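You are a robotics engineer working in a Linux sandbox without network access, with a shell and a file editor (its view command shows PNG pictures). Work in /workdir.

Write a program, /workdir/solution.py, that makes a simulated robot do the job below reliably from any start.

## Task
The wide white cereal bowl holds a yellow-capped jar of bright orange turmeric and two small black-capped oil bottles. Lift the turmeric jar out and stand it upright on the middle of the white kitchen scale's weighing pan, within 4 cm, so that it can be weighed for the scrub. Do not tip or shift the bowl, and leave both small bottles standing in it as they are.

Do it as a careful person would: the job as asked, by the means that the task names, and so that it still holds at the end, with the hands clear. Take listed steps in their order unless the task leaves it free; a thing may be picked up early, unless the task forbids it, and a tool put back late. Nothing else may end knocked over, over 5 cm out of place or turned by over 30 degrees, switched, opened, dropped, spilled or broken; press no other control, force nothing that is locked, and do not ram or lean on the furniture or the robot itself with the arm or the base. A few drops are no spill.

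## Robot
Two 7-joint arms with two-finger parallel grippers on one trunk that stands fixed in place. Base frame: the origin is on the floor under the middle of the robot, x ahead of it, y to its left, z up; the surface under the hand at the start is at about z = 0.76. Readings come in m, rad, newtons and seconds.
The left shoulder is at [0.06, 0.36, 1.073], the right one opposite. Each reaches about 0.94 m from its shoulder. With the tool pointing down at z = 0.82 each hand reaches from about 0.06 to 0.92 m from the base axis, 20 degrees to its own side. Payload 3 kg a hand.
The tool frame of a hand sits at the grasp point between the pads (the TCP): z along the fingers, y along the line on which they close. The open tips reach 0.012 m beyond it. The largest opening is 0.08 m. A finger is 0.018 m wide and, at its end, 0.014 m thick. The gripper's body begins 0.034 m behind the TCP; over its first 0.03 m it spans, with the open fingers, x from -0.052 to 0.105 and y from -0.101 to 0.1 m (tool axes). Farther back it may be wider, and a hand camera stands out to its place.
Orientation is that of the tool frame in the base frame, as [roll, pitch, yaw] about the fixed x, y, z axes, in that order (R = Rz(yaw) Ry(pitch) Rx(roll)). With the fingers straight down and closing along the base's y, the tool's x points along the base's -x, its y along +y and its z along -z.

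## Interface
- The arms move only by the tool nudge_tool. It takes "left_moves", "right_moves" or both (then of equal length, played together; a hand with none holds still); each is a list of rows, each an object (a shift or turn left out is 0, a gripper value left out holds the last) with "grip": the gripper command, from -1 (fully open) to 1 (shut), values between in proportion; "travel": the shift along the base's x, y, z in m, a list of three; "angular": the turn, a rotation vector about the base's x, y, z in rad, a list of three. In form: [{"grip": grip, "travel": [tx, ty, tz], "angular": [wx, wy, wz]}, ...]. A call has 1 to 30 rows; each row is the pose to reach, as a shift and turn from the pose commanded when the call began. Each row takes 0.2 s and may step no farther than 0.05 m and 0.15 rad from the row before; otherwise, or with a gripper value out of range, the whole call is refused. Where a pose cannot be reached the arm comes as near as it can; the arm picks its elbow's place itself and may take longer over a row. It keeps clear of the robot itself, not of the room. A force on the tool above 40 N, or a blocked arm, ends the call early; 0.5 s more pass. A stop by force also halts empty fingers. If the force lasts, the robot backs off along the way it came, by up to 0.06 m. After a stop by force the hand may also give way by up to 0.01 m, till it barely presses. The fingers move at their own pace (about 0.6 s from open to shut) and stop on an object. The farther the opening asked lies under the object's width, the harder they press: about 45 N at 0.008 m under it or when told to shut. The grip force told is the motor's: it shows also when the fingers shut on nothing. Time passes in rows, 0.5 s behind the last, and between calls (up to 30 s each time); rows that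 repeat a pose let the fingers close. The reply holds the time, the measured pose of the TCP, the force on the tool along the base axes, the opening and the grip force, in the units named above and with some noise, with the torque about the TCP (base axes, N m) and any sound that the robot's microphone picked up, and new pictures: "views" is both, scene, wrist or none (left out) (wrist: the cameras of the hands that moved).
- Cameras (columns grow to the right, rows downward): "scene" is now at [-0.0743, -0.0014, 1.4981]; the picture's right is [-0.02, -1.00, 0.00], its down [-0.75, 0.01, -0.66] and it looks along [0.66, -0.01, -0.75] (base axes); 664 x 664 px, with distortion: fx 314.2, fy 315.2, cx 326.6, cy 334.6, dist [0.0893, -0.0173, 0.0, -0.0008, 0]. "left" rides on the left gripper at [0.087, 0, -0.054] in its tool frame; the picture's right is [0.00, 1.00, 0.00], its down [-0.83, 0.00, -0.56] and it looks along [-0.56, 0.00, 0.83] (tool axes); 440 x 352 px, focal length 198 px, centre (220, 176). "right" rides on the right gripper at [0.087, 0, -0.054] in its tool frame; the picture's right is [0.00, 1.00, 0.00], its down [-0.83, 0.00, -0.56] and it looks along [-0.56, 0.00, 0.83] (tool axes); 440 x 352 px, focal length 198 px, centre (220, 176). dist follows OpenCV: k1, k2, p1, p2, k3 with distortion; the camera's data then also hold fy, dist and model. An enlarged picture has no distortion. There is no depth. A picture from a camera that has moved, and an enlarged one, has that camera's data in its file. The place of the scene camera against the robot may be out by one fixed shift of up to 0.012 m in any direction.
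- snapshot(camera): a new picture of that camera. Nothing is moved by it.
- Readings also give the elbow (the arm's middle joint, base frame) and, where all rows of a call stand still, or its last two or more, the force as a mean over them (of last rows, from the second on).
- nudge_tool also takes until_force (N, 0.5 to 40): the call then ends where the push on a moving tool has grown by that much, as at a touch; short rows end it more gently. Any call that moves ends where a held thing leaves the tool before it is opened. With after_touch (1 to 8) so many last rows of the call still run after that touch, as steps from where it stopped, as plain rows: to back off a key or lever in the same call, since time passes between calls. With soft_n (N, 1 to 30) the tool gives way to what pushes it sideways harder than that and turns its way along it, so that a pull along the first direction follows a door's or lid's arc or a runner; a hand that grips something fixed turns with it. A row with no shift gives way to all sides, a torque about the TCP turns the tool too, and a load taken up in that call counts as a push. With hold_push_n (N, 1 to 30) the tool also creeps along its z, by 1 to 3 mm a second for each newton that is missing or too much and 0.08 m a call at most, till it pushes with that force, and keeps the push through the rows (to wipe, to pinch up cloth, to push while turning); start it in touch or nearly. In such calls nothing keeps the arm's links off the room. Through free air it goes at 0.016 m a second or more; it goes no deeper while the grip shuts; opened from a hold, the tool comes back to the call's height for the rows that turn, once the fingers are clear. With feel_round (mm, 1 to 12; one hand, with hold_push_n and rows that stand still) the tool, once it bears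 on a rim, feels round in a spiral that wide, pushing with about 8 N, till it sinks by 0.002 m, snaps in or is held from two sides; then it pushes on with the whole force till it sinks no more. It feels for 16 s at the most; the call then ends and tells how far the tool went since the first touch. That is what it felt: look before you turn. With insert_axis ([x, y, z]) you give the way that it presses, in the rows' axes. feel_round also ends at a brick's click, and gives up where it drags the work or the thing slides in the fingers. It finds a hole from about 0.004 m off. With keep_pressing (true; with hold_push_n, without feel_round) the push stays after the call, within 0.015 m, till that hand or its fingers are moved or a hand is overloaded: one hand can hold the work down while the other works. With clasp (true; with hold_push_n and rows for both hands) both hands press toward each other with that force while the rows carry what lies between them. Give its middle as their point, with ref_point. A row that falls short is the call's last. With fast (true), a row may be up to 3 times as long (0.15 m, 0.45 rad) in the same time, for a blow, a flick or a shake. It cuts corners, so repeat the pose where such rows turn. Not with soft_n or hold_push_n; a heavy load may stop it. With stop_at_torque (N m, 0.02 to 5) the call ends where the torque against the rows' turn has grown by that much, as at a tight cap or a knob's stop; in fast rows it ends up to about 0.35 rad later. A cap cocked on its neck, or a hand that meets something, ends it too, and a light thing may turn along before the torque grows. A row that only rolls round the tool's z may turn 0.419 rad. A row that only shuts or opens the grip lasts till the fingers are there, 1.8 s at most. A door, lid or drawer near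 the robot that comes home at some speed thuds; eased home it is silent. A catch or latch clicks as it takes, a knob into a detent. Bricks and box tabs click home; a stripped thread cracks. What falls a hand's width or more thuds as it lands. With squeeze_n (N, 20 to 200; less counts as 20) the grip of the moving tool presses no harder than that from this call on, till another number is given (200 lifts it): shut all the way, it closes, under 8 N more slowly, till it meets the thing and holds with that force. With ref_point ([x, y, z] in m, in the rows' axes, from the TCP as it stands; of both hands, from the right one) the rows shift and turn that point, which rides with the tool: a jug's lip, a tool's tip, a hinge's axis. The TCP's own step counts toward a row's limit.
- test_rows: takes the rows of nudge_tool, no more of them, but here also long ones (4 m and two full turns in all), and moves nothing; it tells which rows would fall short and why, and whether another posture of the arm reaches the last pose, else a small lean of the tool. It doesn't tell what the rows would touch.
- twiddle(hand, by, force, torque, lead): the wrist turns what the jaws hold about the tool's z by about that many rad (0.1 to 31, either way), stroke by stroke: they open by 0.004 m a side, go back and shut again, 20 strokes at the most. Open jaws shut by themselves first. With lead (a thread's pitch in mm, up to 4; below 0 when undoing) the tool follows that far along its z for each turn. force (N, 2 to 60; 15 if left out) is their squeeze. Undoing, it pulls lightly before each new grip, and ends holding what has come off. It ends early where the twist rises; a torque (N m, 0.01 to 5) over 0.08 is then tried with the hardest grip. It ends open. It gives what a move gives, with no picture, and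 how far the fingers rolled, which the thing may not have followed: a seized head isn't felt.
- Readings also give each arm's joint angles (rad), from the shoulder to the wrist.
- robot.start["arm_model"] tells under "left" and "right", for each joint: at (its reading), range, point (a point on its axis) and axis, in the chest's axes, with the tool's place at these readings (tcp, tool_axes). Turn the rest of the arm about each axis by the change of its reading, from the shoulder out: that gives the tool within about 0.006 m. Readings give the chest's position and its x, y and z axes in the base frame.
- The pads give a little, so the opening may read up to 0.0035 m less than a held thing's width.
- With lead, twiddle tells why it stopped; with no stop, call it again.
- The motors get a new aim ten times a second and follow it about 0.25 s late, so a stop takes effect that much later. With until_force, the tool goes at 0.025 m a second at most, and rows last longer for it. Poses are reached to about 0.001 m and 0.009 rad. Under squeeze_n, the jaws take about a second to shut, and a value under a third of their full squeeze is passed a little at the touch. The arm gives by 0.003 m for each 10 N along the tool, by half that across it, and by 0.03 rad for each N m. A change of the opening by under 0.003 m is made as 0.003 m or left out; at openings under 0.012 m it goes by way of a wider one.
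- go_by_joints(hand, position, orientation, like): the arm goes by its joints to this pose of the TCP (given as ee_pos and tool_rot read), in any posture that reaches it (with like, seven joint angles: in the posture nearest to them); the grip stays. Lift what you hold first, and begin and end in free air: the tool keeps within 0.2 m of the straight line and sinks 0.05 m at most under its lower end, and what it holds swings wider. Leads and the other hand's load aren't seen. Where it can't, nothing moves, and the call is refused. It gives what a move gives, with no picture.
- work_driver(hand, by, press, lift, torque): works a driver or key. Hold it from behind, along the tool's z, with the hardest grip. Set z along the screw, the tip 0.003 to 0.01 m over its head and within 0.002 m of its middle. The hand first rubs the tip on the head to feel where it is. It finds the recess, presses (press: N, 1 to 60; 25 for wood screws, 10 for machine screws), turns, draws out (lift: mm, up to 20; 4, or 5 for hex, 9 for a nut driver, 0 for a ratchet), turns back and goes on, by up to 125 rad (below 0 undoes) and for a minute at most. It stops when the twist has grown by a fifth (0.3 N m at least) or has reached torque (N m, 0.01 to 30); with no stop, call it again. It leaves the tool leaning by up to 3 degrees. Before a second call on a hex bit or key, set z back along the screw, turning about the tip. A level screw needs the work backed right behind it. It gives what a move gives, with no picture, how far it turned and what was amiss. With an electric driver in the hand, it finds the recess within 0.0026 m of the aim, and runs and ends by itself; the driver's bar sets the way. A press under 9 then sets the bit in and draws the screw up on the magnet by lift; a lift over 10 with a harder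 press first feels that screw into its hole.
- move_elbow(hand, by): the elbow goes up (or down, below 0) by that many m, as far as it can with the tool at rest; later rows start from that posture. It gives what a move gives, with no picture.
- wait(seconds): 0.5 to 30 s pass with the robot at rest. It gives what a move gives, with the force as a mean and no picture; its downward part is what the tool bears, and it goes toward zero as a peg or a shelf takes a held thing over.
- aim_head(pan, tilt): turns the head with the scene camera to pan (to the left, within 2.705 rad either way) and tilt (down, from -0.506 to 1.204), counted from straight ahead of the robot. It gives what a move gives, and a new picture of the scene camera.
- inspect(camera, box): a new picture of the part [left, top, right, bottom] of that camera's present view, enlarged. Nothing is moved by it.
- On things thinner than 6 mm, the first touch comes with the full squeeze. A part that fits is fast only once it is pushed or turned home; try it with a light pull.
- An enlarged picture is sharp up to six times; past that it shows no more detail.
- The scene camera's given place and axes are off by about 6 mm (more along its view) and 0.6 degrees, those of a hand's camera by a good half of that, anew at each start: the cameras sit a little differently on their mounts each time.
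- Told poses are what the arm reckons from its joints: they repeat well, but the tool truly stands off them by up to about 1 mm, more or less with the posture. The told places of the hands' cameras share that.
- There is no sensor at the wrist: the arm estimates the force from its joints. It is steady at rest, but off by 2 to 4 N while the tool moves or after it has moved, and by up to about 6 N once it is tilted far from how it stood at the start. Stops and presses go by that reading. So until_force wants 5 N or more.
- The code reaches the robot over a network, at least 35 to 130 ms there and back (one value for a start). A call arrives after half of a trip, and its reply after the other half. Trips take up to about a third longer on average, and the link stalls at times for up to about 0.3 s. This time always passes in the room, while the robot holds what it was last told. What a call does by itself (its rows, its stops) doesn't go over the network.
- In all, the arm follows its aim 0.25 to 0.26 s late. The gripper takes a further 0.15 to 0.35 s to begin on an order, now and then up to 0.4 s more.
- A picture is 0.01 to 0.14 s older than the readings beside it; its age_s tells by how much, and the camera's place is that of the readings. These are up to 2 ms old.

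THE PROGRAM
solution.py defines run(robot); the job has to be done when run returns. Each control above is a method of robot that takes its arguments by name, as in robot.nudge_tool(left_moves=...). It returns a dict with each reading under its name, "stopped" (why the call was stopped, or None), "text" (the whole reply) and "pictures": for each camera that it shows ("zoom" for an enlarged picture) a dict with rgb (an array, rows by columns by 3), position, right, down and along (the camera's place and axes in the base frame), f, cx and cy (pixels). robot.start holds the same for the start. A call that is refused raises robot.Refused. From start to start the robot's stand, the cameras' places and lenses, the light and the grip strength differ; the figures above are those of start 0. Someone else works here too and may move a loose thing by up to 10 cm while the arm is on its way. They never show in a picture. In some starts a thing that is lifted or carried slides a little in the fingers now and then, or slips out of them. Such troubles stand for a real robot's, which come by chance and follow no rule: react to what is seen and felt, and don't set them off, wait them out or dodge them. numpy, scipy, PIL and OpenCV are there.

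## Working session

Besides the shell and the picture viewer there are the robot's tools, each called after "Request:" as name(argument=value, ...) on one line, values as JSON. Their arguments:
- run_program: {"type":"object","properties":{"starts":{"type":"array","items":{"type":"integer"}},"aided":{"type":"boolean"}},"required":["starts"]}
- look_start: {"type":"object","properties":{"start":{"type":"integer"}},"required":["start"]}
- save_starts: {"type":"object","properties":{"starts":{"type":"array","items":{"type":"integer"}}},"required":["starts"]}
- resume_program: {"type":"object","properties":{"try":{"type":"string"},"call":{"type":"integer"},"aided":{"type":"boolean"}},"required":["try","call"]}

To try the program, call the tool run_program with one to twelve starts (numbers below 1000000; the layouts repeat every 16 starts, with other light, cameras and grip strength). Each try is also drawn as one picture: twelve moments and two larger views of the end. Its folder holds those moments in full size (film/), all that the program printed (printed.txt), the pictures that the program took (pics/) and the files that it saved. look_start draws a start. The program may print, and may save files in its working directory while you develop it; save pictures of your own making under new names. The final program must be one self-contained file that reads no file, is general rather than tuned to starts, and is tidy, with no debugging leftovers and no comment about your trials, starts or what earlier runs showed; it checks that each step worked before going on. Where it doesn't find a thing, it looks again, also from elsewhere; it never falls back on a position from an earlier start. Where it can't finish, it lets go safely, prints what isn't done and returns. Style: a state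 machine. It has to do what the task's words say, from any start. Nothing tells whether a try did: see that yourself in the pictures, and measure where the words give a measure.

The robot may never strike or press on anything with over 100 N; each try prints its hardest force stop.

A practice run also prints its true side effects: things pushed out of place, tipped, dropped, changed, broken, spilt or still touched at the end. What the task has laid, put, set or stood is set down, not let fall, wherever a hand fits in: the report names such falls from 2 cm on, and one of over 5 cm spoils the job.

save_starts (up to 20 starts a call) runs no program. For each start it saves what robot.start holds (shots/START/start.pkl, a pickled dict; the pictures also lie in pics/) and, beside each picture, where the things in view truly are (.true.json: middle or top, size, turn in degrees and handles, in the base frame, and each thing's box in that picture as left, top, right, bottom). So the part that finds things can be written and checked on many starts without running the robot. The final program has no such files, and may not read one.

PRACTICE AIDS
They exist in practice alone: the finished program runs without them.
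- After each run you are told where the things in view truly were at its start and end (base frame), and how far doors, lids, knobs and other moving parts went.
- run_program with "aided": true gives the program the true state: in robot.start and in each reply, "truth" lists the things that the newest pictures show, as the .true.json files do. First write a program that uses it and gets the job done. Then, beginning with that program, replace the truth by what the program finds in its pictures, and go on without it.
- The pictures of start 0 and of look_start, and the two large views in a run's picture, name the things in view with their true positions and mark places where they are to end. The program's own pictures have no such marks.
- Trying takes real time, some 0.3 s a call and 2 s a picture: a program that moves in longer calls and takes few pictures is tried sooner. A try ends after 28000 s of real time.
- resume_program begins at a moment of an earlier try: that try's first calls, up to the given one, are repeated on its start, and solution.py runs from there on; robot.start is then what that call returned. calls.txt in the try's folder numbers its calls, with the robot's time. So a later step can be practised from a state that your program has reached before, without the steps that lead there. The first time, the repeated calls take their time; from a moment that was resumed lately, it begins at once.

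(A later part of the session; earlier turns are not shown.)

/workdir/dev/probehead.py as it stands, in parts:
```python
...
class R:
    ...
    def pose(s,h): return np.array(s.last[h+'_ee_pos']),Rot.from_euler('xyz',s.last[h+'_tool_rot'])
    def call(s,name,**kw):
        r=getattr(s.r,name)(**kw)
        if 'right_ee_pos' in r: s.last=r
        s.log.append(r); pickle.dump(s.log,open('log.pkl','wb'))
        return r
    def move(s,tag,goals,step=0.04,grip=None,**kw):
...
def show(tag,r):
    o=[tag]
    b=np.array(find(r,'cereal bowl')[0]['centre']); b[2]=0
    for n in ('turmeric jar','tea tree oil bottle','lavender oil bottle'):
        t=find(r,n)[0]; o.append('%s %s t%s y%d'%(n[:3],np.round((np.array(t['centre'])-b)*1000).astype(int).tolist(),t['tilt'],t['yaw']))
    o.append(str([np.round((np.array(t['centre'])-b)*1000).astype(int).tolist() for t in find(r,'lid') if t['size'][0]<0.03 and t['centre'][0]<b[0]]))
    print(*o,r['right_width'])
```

Request:
resume_program(try="006_start12", call=5, aided=true)

```text
start 12: the program ran to its end; ended at 27 s after 16 calls; force stops 0; side effects: tea tree oil tipped; tea tree oil was pushed out of place; turmeric is still touched; picture: runs/007_start12/film.png
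truly, at the start (base frame, m): turmeric jar middle [0.53, 0.133, 0.82], turned -90.0 degrees; kitchen scale pan top [0.743, -0.125, 0.778], turned -90.0 degrees; cereal bowl middle [0.53, 0.15, 0.794], turned -90.0 degrees; lavender oil bottle middle [0.539, 0.168, 0.809], turned -87.0 degrees; tea tree oil bottle middle [0.508, 0.162, 0.812], turned -95.0 degrees; lid middle [0.508, 0.163, 0.846], turned -95.0 degrees; lid middle [0.531, 0.136, 0.864], turned -90.0 degrees; lid middle [0.539, 0.168, 0.843], turned -87.0 degrees; mixing spatula middle [0.72, 0.175, 0.762], turned -12.0 degrees; kitchen scale tare button middle [0.639, -0.18, 0.779], slid to -0.0 (shut 0.0, open 0.002); quilted glass jar middle [0.761, 0.401, 0.811], turned -90.0 degrees; large measuring spoon middle [0.765, 0.308, 0.769], turned 20.0 degrees; medium measuring spoon middle [0.759, 0.1, 0.766], turned 7.0 degrees; small measuring spoon middle [0.741, 0.051, 0.765], turned -2.0 degrees; kitchen scale middle [0.725, -0.125, 0.769], turned -90.0 degrees; honey bottle middle [0.766, 0.491, 0.788], turned -66.0 degrees
truly, at the end (base frame, m): turmeric jar middle [0.532, 0.133, 0.926], turned -90.0 degrees; kitchen scale pan top [0.743, -0.125, 0.778], turned -90.0 degrees; cereal bowl middle [0.53, 0.15, 0.794], turned -90.0 degrees; lavender oil bottle middle [0.54, 0.167, 0.808], turned -85.0 degrees; tea tree oil bottle middle [0.502, 0.164, 0.804], turned -100.0 degrees; lid middle [0.532, 0.136, 0.97], turned -90.0 degrees; lid middle [0.539, 0.166, 0.843], turned -85.0 degrees; lid middle [0.486, 0.183, 0.827], turned -100.0 degrees; mixing spatula middle [0.72, 0.175, 0.762], turned -12.0 degrees; small measuring spoon middle [0.741, 0.051, 0.765], turned -2.0 degrees; medium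 measuring spoon middle [0.759, 0.1, 0.766], turned 7.0 degrees; large measuring spoon middle [0.765, 0.308, 0.769], turned 20.0 degrees; kitchen scale middle [0.725, -0.125, 0.769], turned -90.0 degrees; quilted glass jar middle [0.761, 0.401, 0.811], turned -90.0 degrees; vanilla extract bottle middle [0.71, 0.695, 0.811], turned -78.0 degrees; honey bottle middle [0.766, 0.491, 0.788], turned -66.0 degrees
truly, parts that move: kitchen scale tare button slides from 0 (shut) to 2 (open) mm: -0 at the start, -0 to -0 on the way, -0 at the end
10 tur [2, -17, 830] t3 y-90 tea [-21, 12, 811] t0 y-96 lav [10, 18, 809] t2 y-86 [[-21, 11, 846]] 0.0414
20 tur [1, -16, 840] t3 y-90 tea [-21, 12, 811] t1 y-97 lav [10, 18, 809] t2 y-86 [[-22, 12, 846]] 0.0414
30 tur [2, -16, 850] t3 y-90 tea [-21, 11, 811] t1 y-98 lav [10, 18, 809] t2 y-86 [[-21, 10, 845]] 0.0414
40 tur [2, -16, 860] t3 y-90 tea [-21, 11, 811] t1 y-98 lav [10, 17, 808] t2 y-85 [[-21, 10, 845]] 0.0414
46 tur [2, -16, 865] t3 y-90 tea [-20, 8, 809] t4 y-97 lav [10, 17, 808] t2 y-85 [[-22, 10, 843]] 0.0414
52 tur [2, -16, 872] t3 y-90 tea [-20, 7, 808] t1 y-97 lav [10, 17, 808] t2 y-85 [[-20, 7, 843]] 0.0414
58 tur [2, -16, 878] t3 y-90 tea [-20, 7, 808] t1 y-97 lav [10, 17, 808] t2 y-85 [[-20, 7, 843]] 0.0414
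64 tur [1, -16, 884] t3 y-90 tea [-20, 7, 808] t1 y-97 lav [10, 17, 808] t2 y-85 [[-20, 7, 843]] 0.0414
70 tur [2, -17, 890] t3 y-90 tea [-19, 6, 808] t1 y-97 lav [10, 17, 808] t2 y-85 [[-20, 6, 843]] 0.0414
76 tur [2, -17, 895] t3 y-90 tea [-19, 6, 808] t1 y-97 lav [10, 17, 808] t2 y-85 [[-20, 6, 843]] 0.0414
82 tur [1, -16, 901] t3 y-90 tea [-19, 3, 813] t6 y-96 lav [9, 17, 808] t2 y-85 [[-20, 6, 848]] 0.0414
88 tur [1, -16, 909] t3 y-90 tea [-17, -1, 810] t20 y-92 lav [10, 17, 808] t2 y-85 [[-24, 8, 842]] 0.0414
94 tur [1, -16, 914] t3 y-90 tea [-28, 14, 804] t47 y-100 lav [10, 17, 808] t2 y-85 [[-44, 33, 827]] 0.0414
100 tur [2, -16, 919] t3 y-90 tea [-28, 14, 804] t47 y-100 lav [10, 17, 808] t2 y-85 [[-44, 33, 827]] 0.0414
106 tur [2, -17, 925] t3 y-90 tea [-28, 14, 804] t47 y-100 lav [10, 17, 808] t2 y-85 [[-44, 33, 827]] 0.0414
```

```bash
cd /workdir; (cat dev/probehead.py; cat <<'E'
def run(robot):
    s=R(robot); g,q=s.pose('right')
    if g[1]>0:
        s.call('snapshot',camera='scene')
        a=q.apply([1,0,0])
        for z in [4,10,16,24,32,40,48,56,64,72,80,90,100]:
            show(z,s.move('lift',{'right':(g+[0,0,z/1000]+a*min(0.022,0.4*max(0,z-3)/1000),q)},step=0.005))
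    else:
        for w in (0.040,0.043,0.046,0.05,0.055,0.06,0.07,0.08):
            r=s.move('open',{'right':(g,q)},grip=1-w/0.04,**({'views':'wrist'} if w in(0.046,0.06,0.08) else {}))
        print(open('log.txt').read())
E
) > solution.py
```

```text
(no output)
```

Request:
resume_program(try="006_start12", call=5, aided=true)

```text
start 12: the program ran to its end; ended at 25 s after 14 calls; force stops 0; side effects: turmeric is still touched; picture: runs/008_start12/film.png
truly, at the start (base frame, m): turmeric jar middle [0.53, 0.133, 0.82], turned -90.0 degrees; kitchen scale pan top [0.743, -0.125, 0.778], turned -90.0 degrees; cereal bowl middle [0.53, 0.15, 0.794], turned -90.0 degrees; lavender oil bottle middle [0.539, 0.168, 0.809], turned -87.0 degrees; tea tree oil bottle middle [0.508, 0.162, 0.812], turned -95.0 degrees; lid middle [0.508, 0.163, 0.846], turned -95.0 degrees; lid middle [0.531, 0.136, 0.864], turned -90.0 degrees; lid middle [0.539, 0.168, 0.843], turned -87.0 degrees; mixing spatula middle [0.72, 0.175, 0.762], turned -12.0 degrees; kitchen scale tare button middle [0.639, -0.18, 0.779], slid to -0.0 (shut 0.0, open 0.002); quilted glass jar middle [0.761, 0.401, 0.811], turned -90.0 degrees; large measuring spoon middle [0.765, 0.308, 0.769], turned 20.0 degrees; medium measuring spoon middle [0.759, 0.1, 0.766], turned 7.0 degrees; small measuring spoon middle [0.741, 0.051, 0.765], turned -2.0 degrees; kitchen scale middle [0.725, -0.125, 0.769], turned -90.0 degrees; honey bottle middle [0.766, 0.491, 0.788], turned -66.0 degrees
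truly, at the end (base frame, m): turmeric jar middle [0.537, 0.112, 0.92], turned -90.0 degrees; kitchen scale pan top [0.743, -0.125, 0.778], turned -90.0 degrees; cereal bowl middle [0.53, 0.15, 0.794], turned -90.0 degrees; lavender oil bottle middle [0.541, 0.166, 0.809], turned -85.0 degrees; tea tree oil bottle middle [0.511, 0.156, 0.809], turned -100.0 degrees; lid middle [0.538, 0.114, 0.964], turned -90.0 degrees; lid middle [0.513, 0.152, 0.843], turned -100.0 degrees; lid middle [0.541, 0.164, 0.843], turned -85.0 degrees; mixing spatula middle [0.72, 0.175, 0.762], turned -12.0 degrees; small measuring spoon middle [0.741, 0.051, 0.765], turned -2.0 degrees; medium measuring spoon middle [0.759, 0.1, 0.766], turned 7.0 degrees; kitchen scale middle [0.725, -0.125, 0.769], turned -90.0 degrees; large measuring spoon middle [0.765, 0.308, 0.769], turned 20.0 degrees; quilted glass jar middle [0.761, 0.401, 0.811], turned -90.0 degrees; vanilla extract bottle middle [0.71, 0.695, 0.811], turned -78.0 degrees; honey bottle middle [0.766, 0.491, 0.788], turned -66.0 degrees
truly, parts that move: kitchen scale tare button slides from 0 (shut) to 2 (open) mm: -0 at the start, -0 to -0 on the way, -0 at the end
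4 tur [1, -17, 824] t3 y-90 tea [-21, 12, 811] t0 y-96 lav [10, 18, 809] t1 y-86 [[-21, 12, 846]] 0.0414
10 tur [2, -20, 830] t3 y-90 tea [-20, 9, 810] t4 y-98 lav [11, 16, 809] t4 y-85 [[-19, 7, 845]] 0.0414
16 tur [2, -21, 835] t3 y-90 tea [-19, 8, 810] t5 y-99 lav [11, 16, 809] t4 y-85 [[-18, 6, 844]] 0.0414
24 tur [3, -24, 844] t3 y-90 tea [-19, 6, 809] t7 y-100 lav [11, 16, 809] t3 y-85 [[-17, 2, 843]] 0.0414
32 tur [4, -28, 851] t3 y-90 tea [-19, 6, 809] t7 y-100 lav [11, 16, 809] t3 y-85 [[-17, 2, 843]] 0.0414
40 tur [5, -31, 860] t3 y-90 tea [-19, 6, 809] t7 y-100 lav [11, 16, 809] t3 y-85 [[-17, 2, 843]] 0.0414
48 tur [6, -34, 869] t3 y-90 tea [-19, 6, 809] t7 y-100 lav [11, 16, 809] t3 y-85 [[-17, 2, 843]] 0.0414
56 tur [7, -36, 875] t3 y-90 tea [-19, 6, 809] t7 y-100 lav [11, 16, 809] t3 y-85 [[-17, 2, 843]] 0.0414
64 tur [8, -38, 884] t3 y-90 tea [-19, 6, 809] t7 y-100 lav [11, 16, 809] t3 y-85 [[-17, 2, 843]] 0.0414
72 tur [7, -37, 892] t3 y-90 tea [-19, 6, 809] t7 y-100 lav [11, 16, 809] t3 y-85 [[-17, 2, 843]] 0.0414
80 tur [6, -38, 900] t3 y-90 tea [-19, 6, 809] t7 y-100 lav [11, 16, 809] t3 y-85 [[-17, 2, 843]] 0.0414
90 tur [7, -38, 910] t3 y-90 tea [-19, 6, 809] t7 y-100 lav [11, 16, 809] t3 y-85 [[-17, 2, 843]] 0.0414
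100 tur [7, -38, 920] t3 y-90 tea [-19, 6, 809] t7 y-100 lav [11, 16, 809] t3 y-85 [[-17, 2, 843]] 0.0414
```

Request:
resume_program(try="006_start10", call=11, aided=true)

```text
start 10: the program ran to its end; ended at 34 s after 8 calls; force stops 0; side effects: tea tree oil tipped; tea tree oil was pushed out of place; picture: runs/009_start10/film.png
truly, at the start (base frame, m): turmeric jar middle [0.48, 0.133, 0.82], turned -90.0 degrees; kitchen scale pan top [0.693, -0.125, 0.778], turned -90.0 degrees; cereal bowl middle [0.48, 0.15, 0.794], turned -90.0 degrees; lavender oil bottle middle [0.489, 0.168, 0.809], turned -87.0 degrees; tea tree oil bottle middle [0.458, 0.162, 0.812], turned -95.0 degrees; lid middle [0.489, 0.168, 0.843], turned -87.0 degrees; lid middle [0.481, 0.136, 0.864], turned -90.0 degrees; lid middle [0.458, 0.163, 0.846], turned -95.0 degrees; kitchen scale tare button middle [0.589, -0.18, 0.779], slid to -0.0 (shut 0.0, open 0.002); kitchen scale middle [0.675, -0.125, 0.769], turned -90.0 degrees; mixing spatula middle [0.67, 0.175, 0.762], turned -12.0 degrees; quilted glass jar middle [0.711, 0.401, 0.811], turned -90.0 degrees; large measuring spoon middle [0.715, 0.308, 0.769], turned 20.0 degrees; medium measuring spoon middle [0.709, 0.1, 0.766], turned 7.0 degrees; small measuring spoon middle [0.691, 0.051, 0.765], turned -2.0 degrees; honey bottle middle [0.716, 0.491, 0.788], turned -66.0 degrees
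truly, at the end (base frame, m): turmeric jar middle [0.693, -0.125, 0.828], turned -91.0 degrees; kitchen scale pan top [0.693, -0.125, 0.778], turned -90.0 degrees; cereal bowl middle [0.48, 0.15, 0.794], turned -90.0 degrees; lavender oil bottle middle [0.491, 0.167, 0.808], turned -84.0 degrees; tea tree oil bottle middle [0.462, 0.154, 0.792], turned -150.0 degrees; lid middle [0.693, -0.125, 0.872], turned -91.0 degrees; kitchen scale middle [0.675, -0.125, 0.769], turned -90.0 degrees; kitchen scale tare button middle [0.589, -0.18, 0.779], slid to -0.0 (shut 0.0, open 0.002); small measuring spoon middle [0.691, 0.051, 0.765], turned -2.0 degrees; medium measuring spoon middle [0.709, 0.1, 0.766], turned 7.0 degrees; face cloth middle [0.944, -0.094, 0.763], its own corners [[0.789, 0.064, 0.763], [0.786, -0.238, 0.763], [1.09, -0.246, 0.763], [1.092, 0.056, 0.763]], 100% lying open; mixing spatula middle [0.67, 0.175, 0.762], turned -12.0 degrees; ramekin middle [0.915, 0.12, 0.783], turned -90.0 degrees; lid middle [0.491, 0.165, 0.843], turned -84.0 degrees; vanilla cap middle [0.66, 0.695, 0.858], turned -78.0 degrees; lid middle [0.454, 0.186, 0.8], turned -150.0 degrees
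truly, parts that move: kitchen scale tare button slides from 0 (shut) to 2 (open) mm: -0 at the start, -0 to -0 on the way, -0 at the end
open 24.7 None [0.6928, -0.125, 0.855] [-0.4, -1.1, 0.9] 0.0414 22.0 jar [([0.0, 0.0, -0.027], 1)]
open 26.3 None [0.6937, -0.125, 0.8547] [-0.9, -0.4, 0.7] 0.0425 0.0 jar [([-0.001, 0.0, -0.027], 0)]
open 27.5 None [0.6937, -0.125, 0.8547] [-0.8, -0.4, 0.9] 0.0466 0.0 jar [([-0.001, 0.0, -0.027], 0)]
open 28.8 None [0.6946, -0.124, 0.8556] [-1.1, -2.2, 0.7] 0.0505 0.0 jar [([-0.002, -0.001, -0.028], 0)]
open 30.0 None [0.6937, -0.1249, 0.8546] [-0.3, -1.0, 0.4] 0.0554 0.0 jar [([-0.001, -0.0, -0.027], 0)]
open 31.3 None [0.6937, -0.1247, 0.8557] [0.4, -2.0, 1.3] 0.0605 0.0 jar [([-0.001, -0.0, -0.028], 0)]
open 32.5 None [0.6938, -0.1249, 0.8545] [1.6, -0.8, 1.4] 0.0706 0.0 jar [([-0.001, -0.0, -0.027], 0)]
open 33.8 None [0.6938, -0.1249, 0.8545] [1.7, -0.9, 1.5] 0.08 0.0 jar [([-0.001, -0.0, -0.027], 0)]
```

```bash
cd /workdir; cat > dev/col.py <<'E'
import pickle,cv2,numpy as np,glob
rows=[]
for s in (0,4,6,7,10,15):
    L=pickle.load(open(f'runs/006_start{s}/log.pkl','rb'))
    row=[]
    for i in (2,3,4,9):
        im=L[i]['pictures']['right']['rgb']
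        im=im[10:190,130:270] if i==2 else im[100:280,150:290] if i==3 else im[150:352,140:300]
        im=cv2.resize(im,(210,270))
        h=cv2.cvtColor(im.astype('f4')/255,cv2.COLOR_RGB2HSV)
        v=cv2.applyColorMap(np.clip((h[...,0]-20)/40*255,0,255).astype('u1'),cv2.COLORMAP_JET)
        v[(h[...,1]<0.5)|(h[...,0]>70)]=0
        row+= [im[...,::-1],v]
    rows.append(np.hstack(row))
cv2.imwrite('dev/m.png',cv2.resize(np.vstack(rows),None,fx=0.85,fy=0.85,interpolation=cv2.INTER_AREA))
E
python3 dev/col.py
```

```text
(no output)
```

View /workdir/dev/m.png

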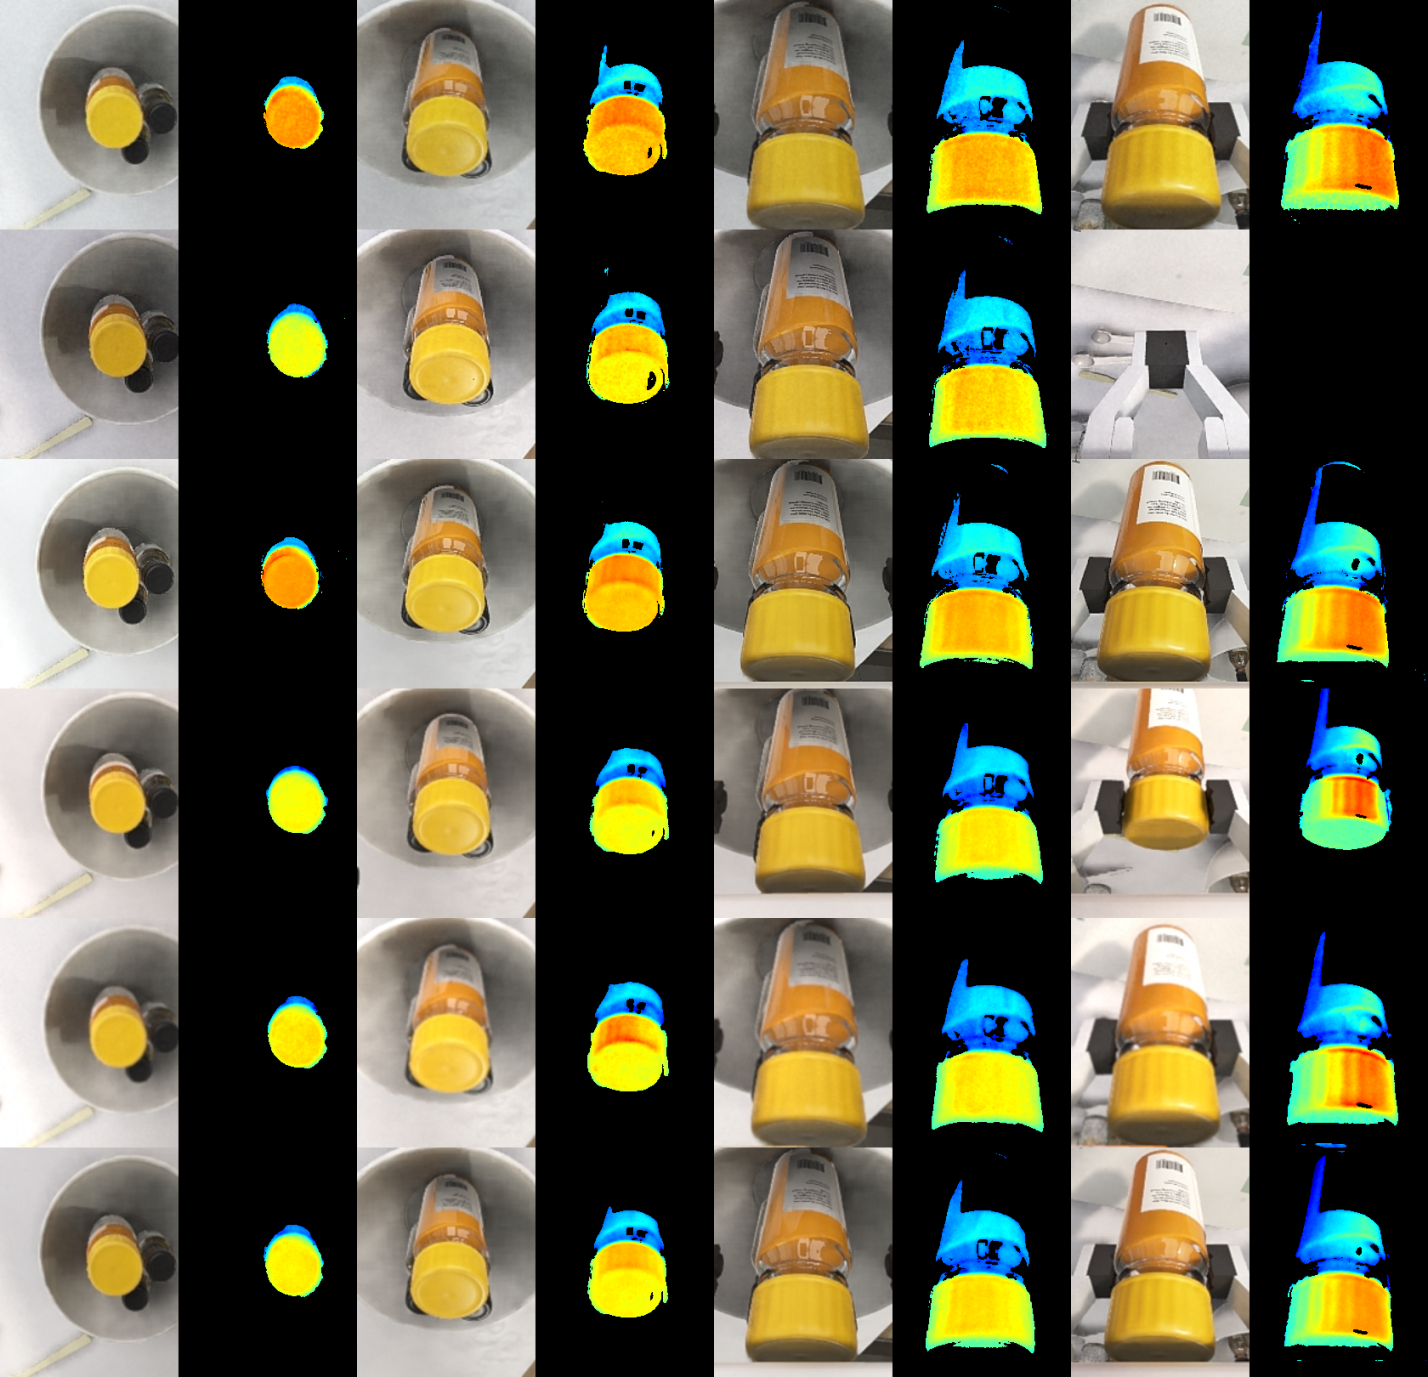

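Request:
save_starts(starts=[16,17,18,19,20,21,22,23,24,25,26,27,28,29,30,31,32,33,34,35])

```text
shots/16: start.pkl, pics/000_scene.true.json, pics/000_right.true.json, pics/000_left.true.json
shots/17: start.pkl, pics/000_scene.true.json, pics/000_right.true.json, pics/000_left.true.json
shots/18: start.pkl, pics/000_scene.true.json, pics/000_right.true.json, pics/000_left.true.json
shots/19: start.pkl, pics/000_scene.true.json, pics/000_right.true.json, pics/000_left.true.json
shots/20: start.pkl, pics/000_scene.true.json, pics/000_right.true.json, pics/000_left.true.json
shots/21: start.pkl, pics/000_scene.true.json, pics/000_right.true.json, pics/000_left.true.json
shots/22: start.pkl, pics/000_scene.true.json, pics/000_right.true.json, pics/000_left.true.json
shots/23: start.pkl, pics/000_scene.true.json, pics/000_right.true.json, pics/000_left.true.json
shots/24: start.pkl, pics/000_scene.true.json, pics/000_right.true.json, pics/000_left.true.json
shots/25: start.pkl, pics/000_scene.true.json, pics/000_right.true.json, pics/000_left.true.json
shots/26: start.pkl, pics/000_scene.true.json, pics/000_right.true.json, pics/000_left.true.json
shots/27: start.pkl, pics/000_scene.true.json, pics/000_right.true.json, pics/000_left.true.json
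shots/28: start.pkl, pics/000_scene.true.json, pics/000_right.true.json, pics/000_left.true.json
shots/29: start.pkl, pics/000_scene.true.json, pics/000_right.true.json, pics/000_left.true.json
shots/30: start.pkl, pics/000_scene.true.json, pics/000_right.true.json, pics/000_left.true.json
shots/31: start.pkl, pics/000_scene.true.json, pics/000_right.true.json, pics/000_left.true.json
shots/32: start.pkl, pics/000_scene.true.json, pics/000_right.true.json, pics/000_left.true.json
shots/33: start.pkl, pics/000_scene.true.json, pics/000_right.true.json, pics/000_left.true.json
shots/34: start.pkl, pics/000_scene.true.json, pics/000_right.true.json, pics/000_left.true.json
shots/35: start.pkl, pics/000_scene.true.json, pics/000_right.true.json, pics/000_left.true.json
```

Request:
save_starts(starts=[36,37,38,39,40,41,42,43,44,45,46,47,48,49,50,51,52,53,54,55])

```text
shots/36: start.pkl, pics/000_scene.true.json, pics/000_right.true.json, pics/000_left.true.json
shots/37: start.pkl, pics/000_scene.true.json, pics/000_right.true.json, pics/000_left.true.json
shots/38: start.pkl, pics/000_scene.true.json, pics/000_right.true.json, pics/000_left.true.json
shots/39: start.pkl, pics/000_scene.true.json, pics/000_right.true.json, pics/000_left.true.json
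shots/40: start.pkl, pics/000_scene.true.json, pics/000_right.true.json, pics/000_left.true.json
shots/41: start.pkl, pics/000_scene.true.json, pics/000_right.true.json, pics/000_left.true.json
shots/42: start.pkl, pics/000_scene.true.json, pics/000_right.true.json, pics/000_left.true.json
shots/43: start.pkl, pics/000_scene.true.json, pics/000_right.true.json, pics/000_left.true.json
shots/44: start.pkl, pics/000_scene.true.json, pics/000_right.true.json, pics/000_left.true.json
shots/45: start.pkl, pics/000_scene.true.json, pics/000_right.true.json, pics/000_left.true.json
shots/46: start.pkl, pics/000_scene.true.json, pics/000_right.true.json, pics/000_left.true.json
shots/47: start.pkl, pics/000_scene.true.json, pics/000_right.true.json, pics/000_left.true.json
shots/48: start.pkl, pics/000_scene.true.json, pics/000_right.true.json, pics/000_left.true.json
shots/49: start.pkl, pics/000_scene.true.json, pics/000_right.true.json, pics/000_left.true.json
shots/50: start.pkl, pics/000_scene.true.json, pics/000_right.true.json, pics/000_left.true.json
shots/51: start.pkl, pics/000_scene.true.json, pics/000_right.true.json, pics/000_left.true.json
shots/52: start.pkl, pics/000_scene.true.json, pics/000_right.true.json, pics/000_left.true.json
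shots/53: start.pkl, pics/000_scene.true.json, pics/000_right.true.json, pics/000_left.true.json
shots/54: start.pkl, pics/000_scene.true.json, pics/000_right.true.json, pics/000_left.true.json
shots/55: start.pkl, pics/000_scene.true.json, pics/000_right.true.json, pics/000_left.true.json
```

Request:
save_starts(starts=[56,57,58,59,60,61,62,63,64,65,66,67,68,69,70,71,72,73,74,75])

```text
shots/56: start.pkl, pics/000_scene.true.json, pics/000_right.true.json, pics/000_left.true.json
shots/57: start.pkl, pics/000_scene.true.json, pics/000_right.true.json, pics/000_left.true.json
shots/58: start.pkl, pics/000_scene.true.json, pics/000_right.true.json, pics/000_left.true.json
shots/59: start.pkl, pics/000_scene.true.json, pics/000_right.true.json, pics/000_left.true.json
shots/60: start.pkl, pics/000_scene.true.json, pics/000_right.true.json, pics/000_left.true.json
shots/61: start.pkl, pics/000_scene.true.json, pics/000_right.true.json, pics/000_left.true.json
shots/62: start.pkl, pics/000_scene.true.json, pics/000_right.true.json, pics/000_left.true.json
shots/63: start.pkl, pics/000_scene.true.json, pics/000_right.true.json, pics/000_left.true.json
shots/64: start.pkl, pics/000_scene.true.json, pics/000_right.true.json, pics/000_left.true.json
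shots/65: start.pkl, pics/000_scene.true.json, pics/000_right.true.json, pics/000_left.true.json
shots/66: start.pkl, pics/000_scene.true.json, pics/000_right.true.json, pics/000_left.true.json
shots/67: start.pkl, pics/000_scene.true.json, pics/000_right.true.json, pics/000_left.true.json
shots/68: start.pkl, pics/000_scene.true.json, pics/000_right.true.json, pics/000_left.true.json
shots/69: start.pkl, pics/000_scene.true.json, pics/000_right.true.json, pics/000_left.true.json
shots/70: start.pkl, pics/000_scene.true.json, pics/000_right.true.json, pics/000_left.true.json
shots/71: start.pkl, pics/000_scene.true.json, pics/000_right.true.json, pics/000_left.true.json
shots/72: start.pkl, pics/000_scene.true.json, pics/000_right.true.json, pics/000_left.true.json
shots/73: start.pkl, pics/000_scene.true.json, pics/000_right.true.json, pics/000_left.true.json
shots/74: start.pkl, pics/000_scene.true.json, pics/000_right.true.json, pics/000_left.true.json
shots/75: start.pkl, pics/000_scene.true.json, pics/000_right.true.json, pics/000_left.true.json
```

```bash
cd /workdir; cat > dev/pads.py <<'E'
import pickle,cv2,numpy as np,json
from scipy.spatial.transform import Rotation as Rot
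P=[];C=[];acc=[[],[]];F=set();T=set()
for s in range(76):
    d=pickle.load(open(f'shots/{s}/start.pkl','rb'))
    T.add(str([t.get('centre',t.get('top')) for t in json.load(open(f'shots/{s}/pics/000_left.true.json'))['things'] if t['name'] in('cereal bowl','kitchen scale pan')]))
    for h in('left','right'):
        p=d['pictures'][h]; R=Rot.from_euler('xyz',d[h+'_tool_rot']).inv()
        P.append(np.r_[R.apply(p['position']-d[h+'_ee_pos']),R.apply(p['along'])]); F.add((p['f'],p['cx'],p['cy'],'dist' in p,p['rgb'].shape))
    F.add(d['pictures']['scene'].get('model'))
    g=d['pictures']['left']['rgb'].max(2)
    cs=[]
    for k,u in enumerate((117,323)):
        roi=g[215:300,u-45:u+45]; m=cv2.morphologyEx((roi<95).astype('u1'),cv2.MORPH_OPEN,np.ones((5,5)))
        n,l,st,c=cv2.connectedComponentsWithStats(m); i=1+st[1:,4].argmax(); c=c[i]+[u-45,215]; cs+= [*(c+0.5),st[i,4]]
        acc[k].append(cv2.getRectSubPix(g,(70,70),tuple(c)))
    C.append(cs)
print(F,T); print(np.mean(P,0).round(4),np.std(P,0).round(4)); C=np.array(C); print(np.median(C,0),C.mean(0),C.std(0),(C[:,3]-C[:,0]).std())
im=np.hstack([cv2.resize(np.median(a,0).astype('u1'),None,fx=8,fy=8,interpolation=cv2.INTER_CUBIC) for a in acc])
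im=cv2.cvtColor(im,cv2.COLOR_GRAY2BGR)
for k in range(40,560,80): im[k,::5]=(0,0,255); im[::5,k]=(0,0,255); im[::5,560+k]=(0,0,255)
cv2.imwrite('dev/m.png',im)
E
python3 dev/pads.py
```

```text
{'radial', (198.1, 220.0, 176.0, False, (352, 440, 3))} {'[[0.743, -0.175, 0.778], [0.53, 0.1, 0.794]]', '[[0.693, -0.125, 0.778], [0.48, 0.15, 0.794]]', '[[0.743, -0.125, 0.778], [0.53, 0.15, 0.794]]'}
[ 8.670e-02  0.000e+00 -5.350e-02 -5.623e-01 -1.000e-04  8.269e-01] [0.0009 0.0009 0.0007 0.0008 0.001  0.0005]
[ 124.93704207  258.62366532 1392.          313.01597036  260.06495704
 1398.5       ] [ 124.62725275  259.30589655 1441.52631579  314.07356258  259.83429903
 1459.26315789] [  5.58221272   5.33629322 166.45281248   6.5757441    5.41760536
 191.60179158] 8.550388358435745
```

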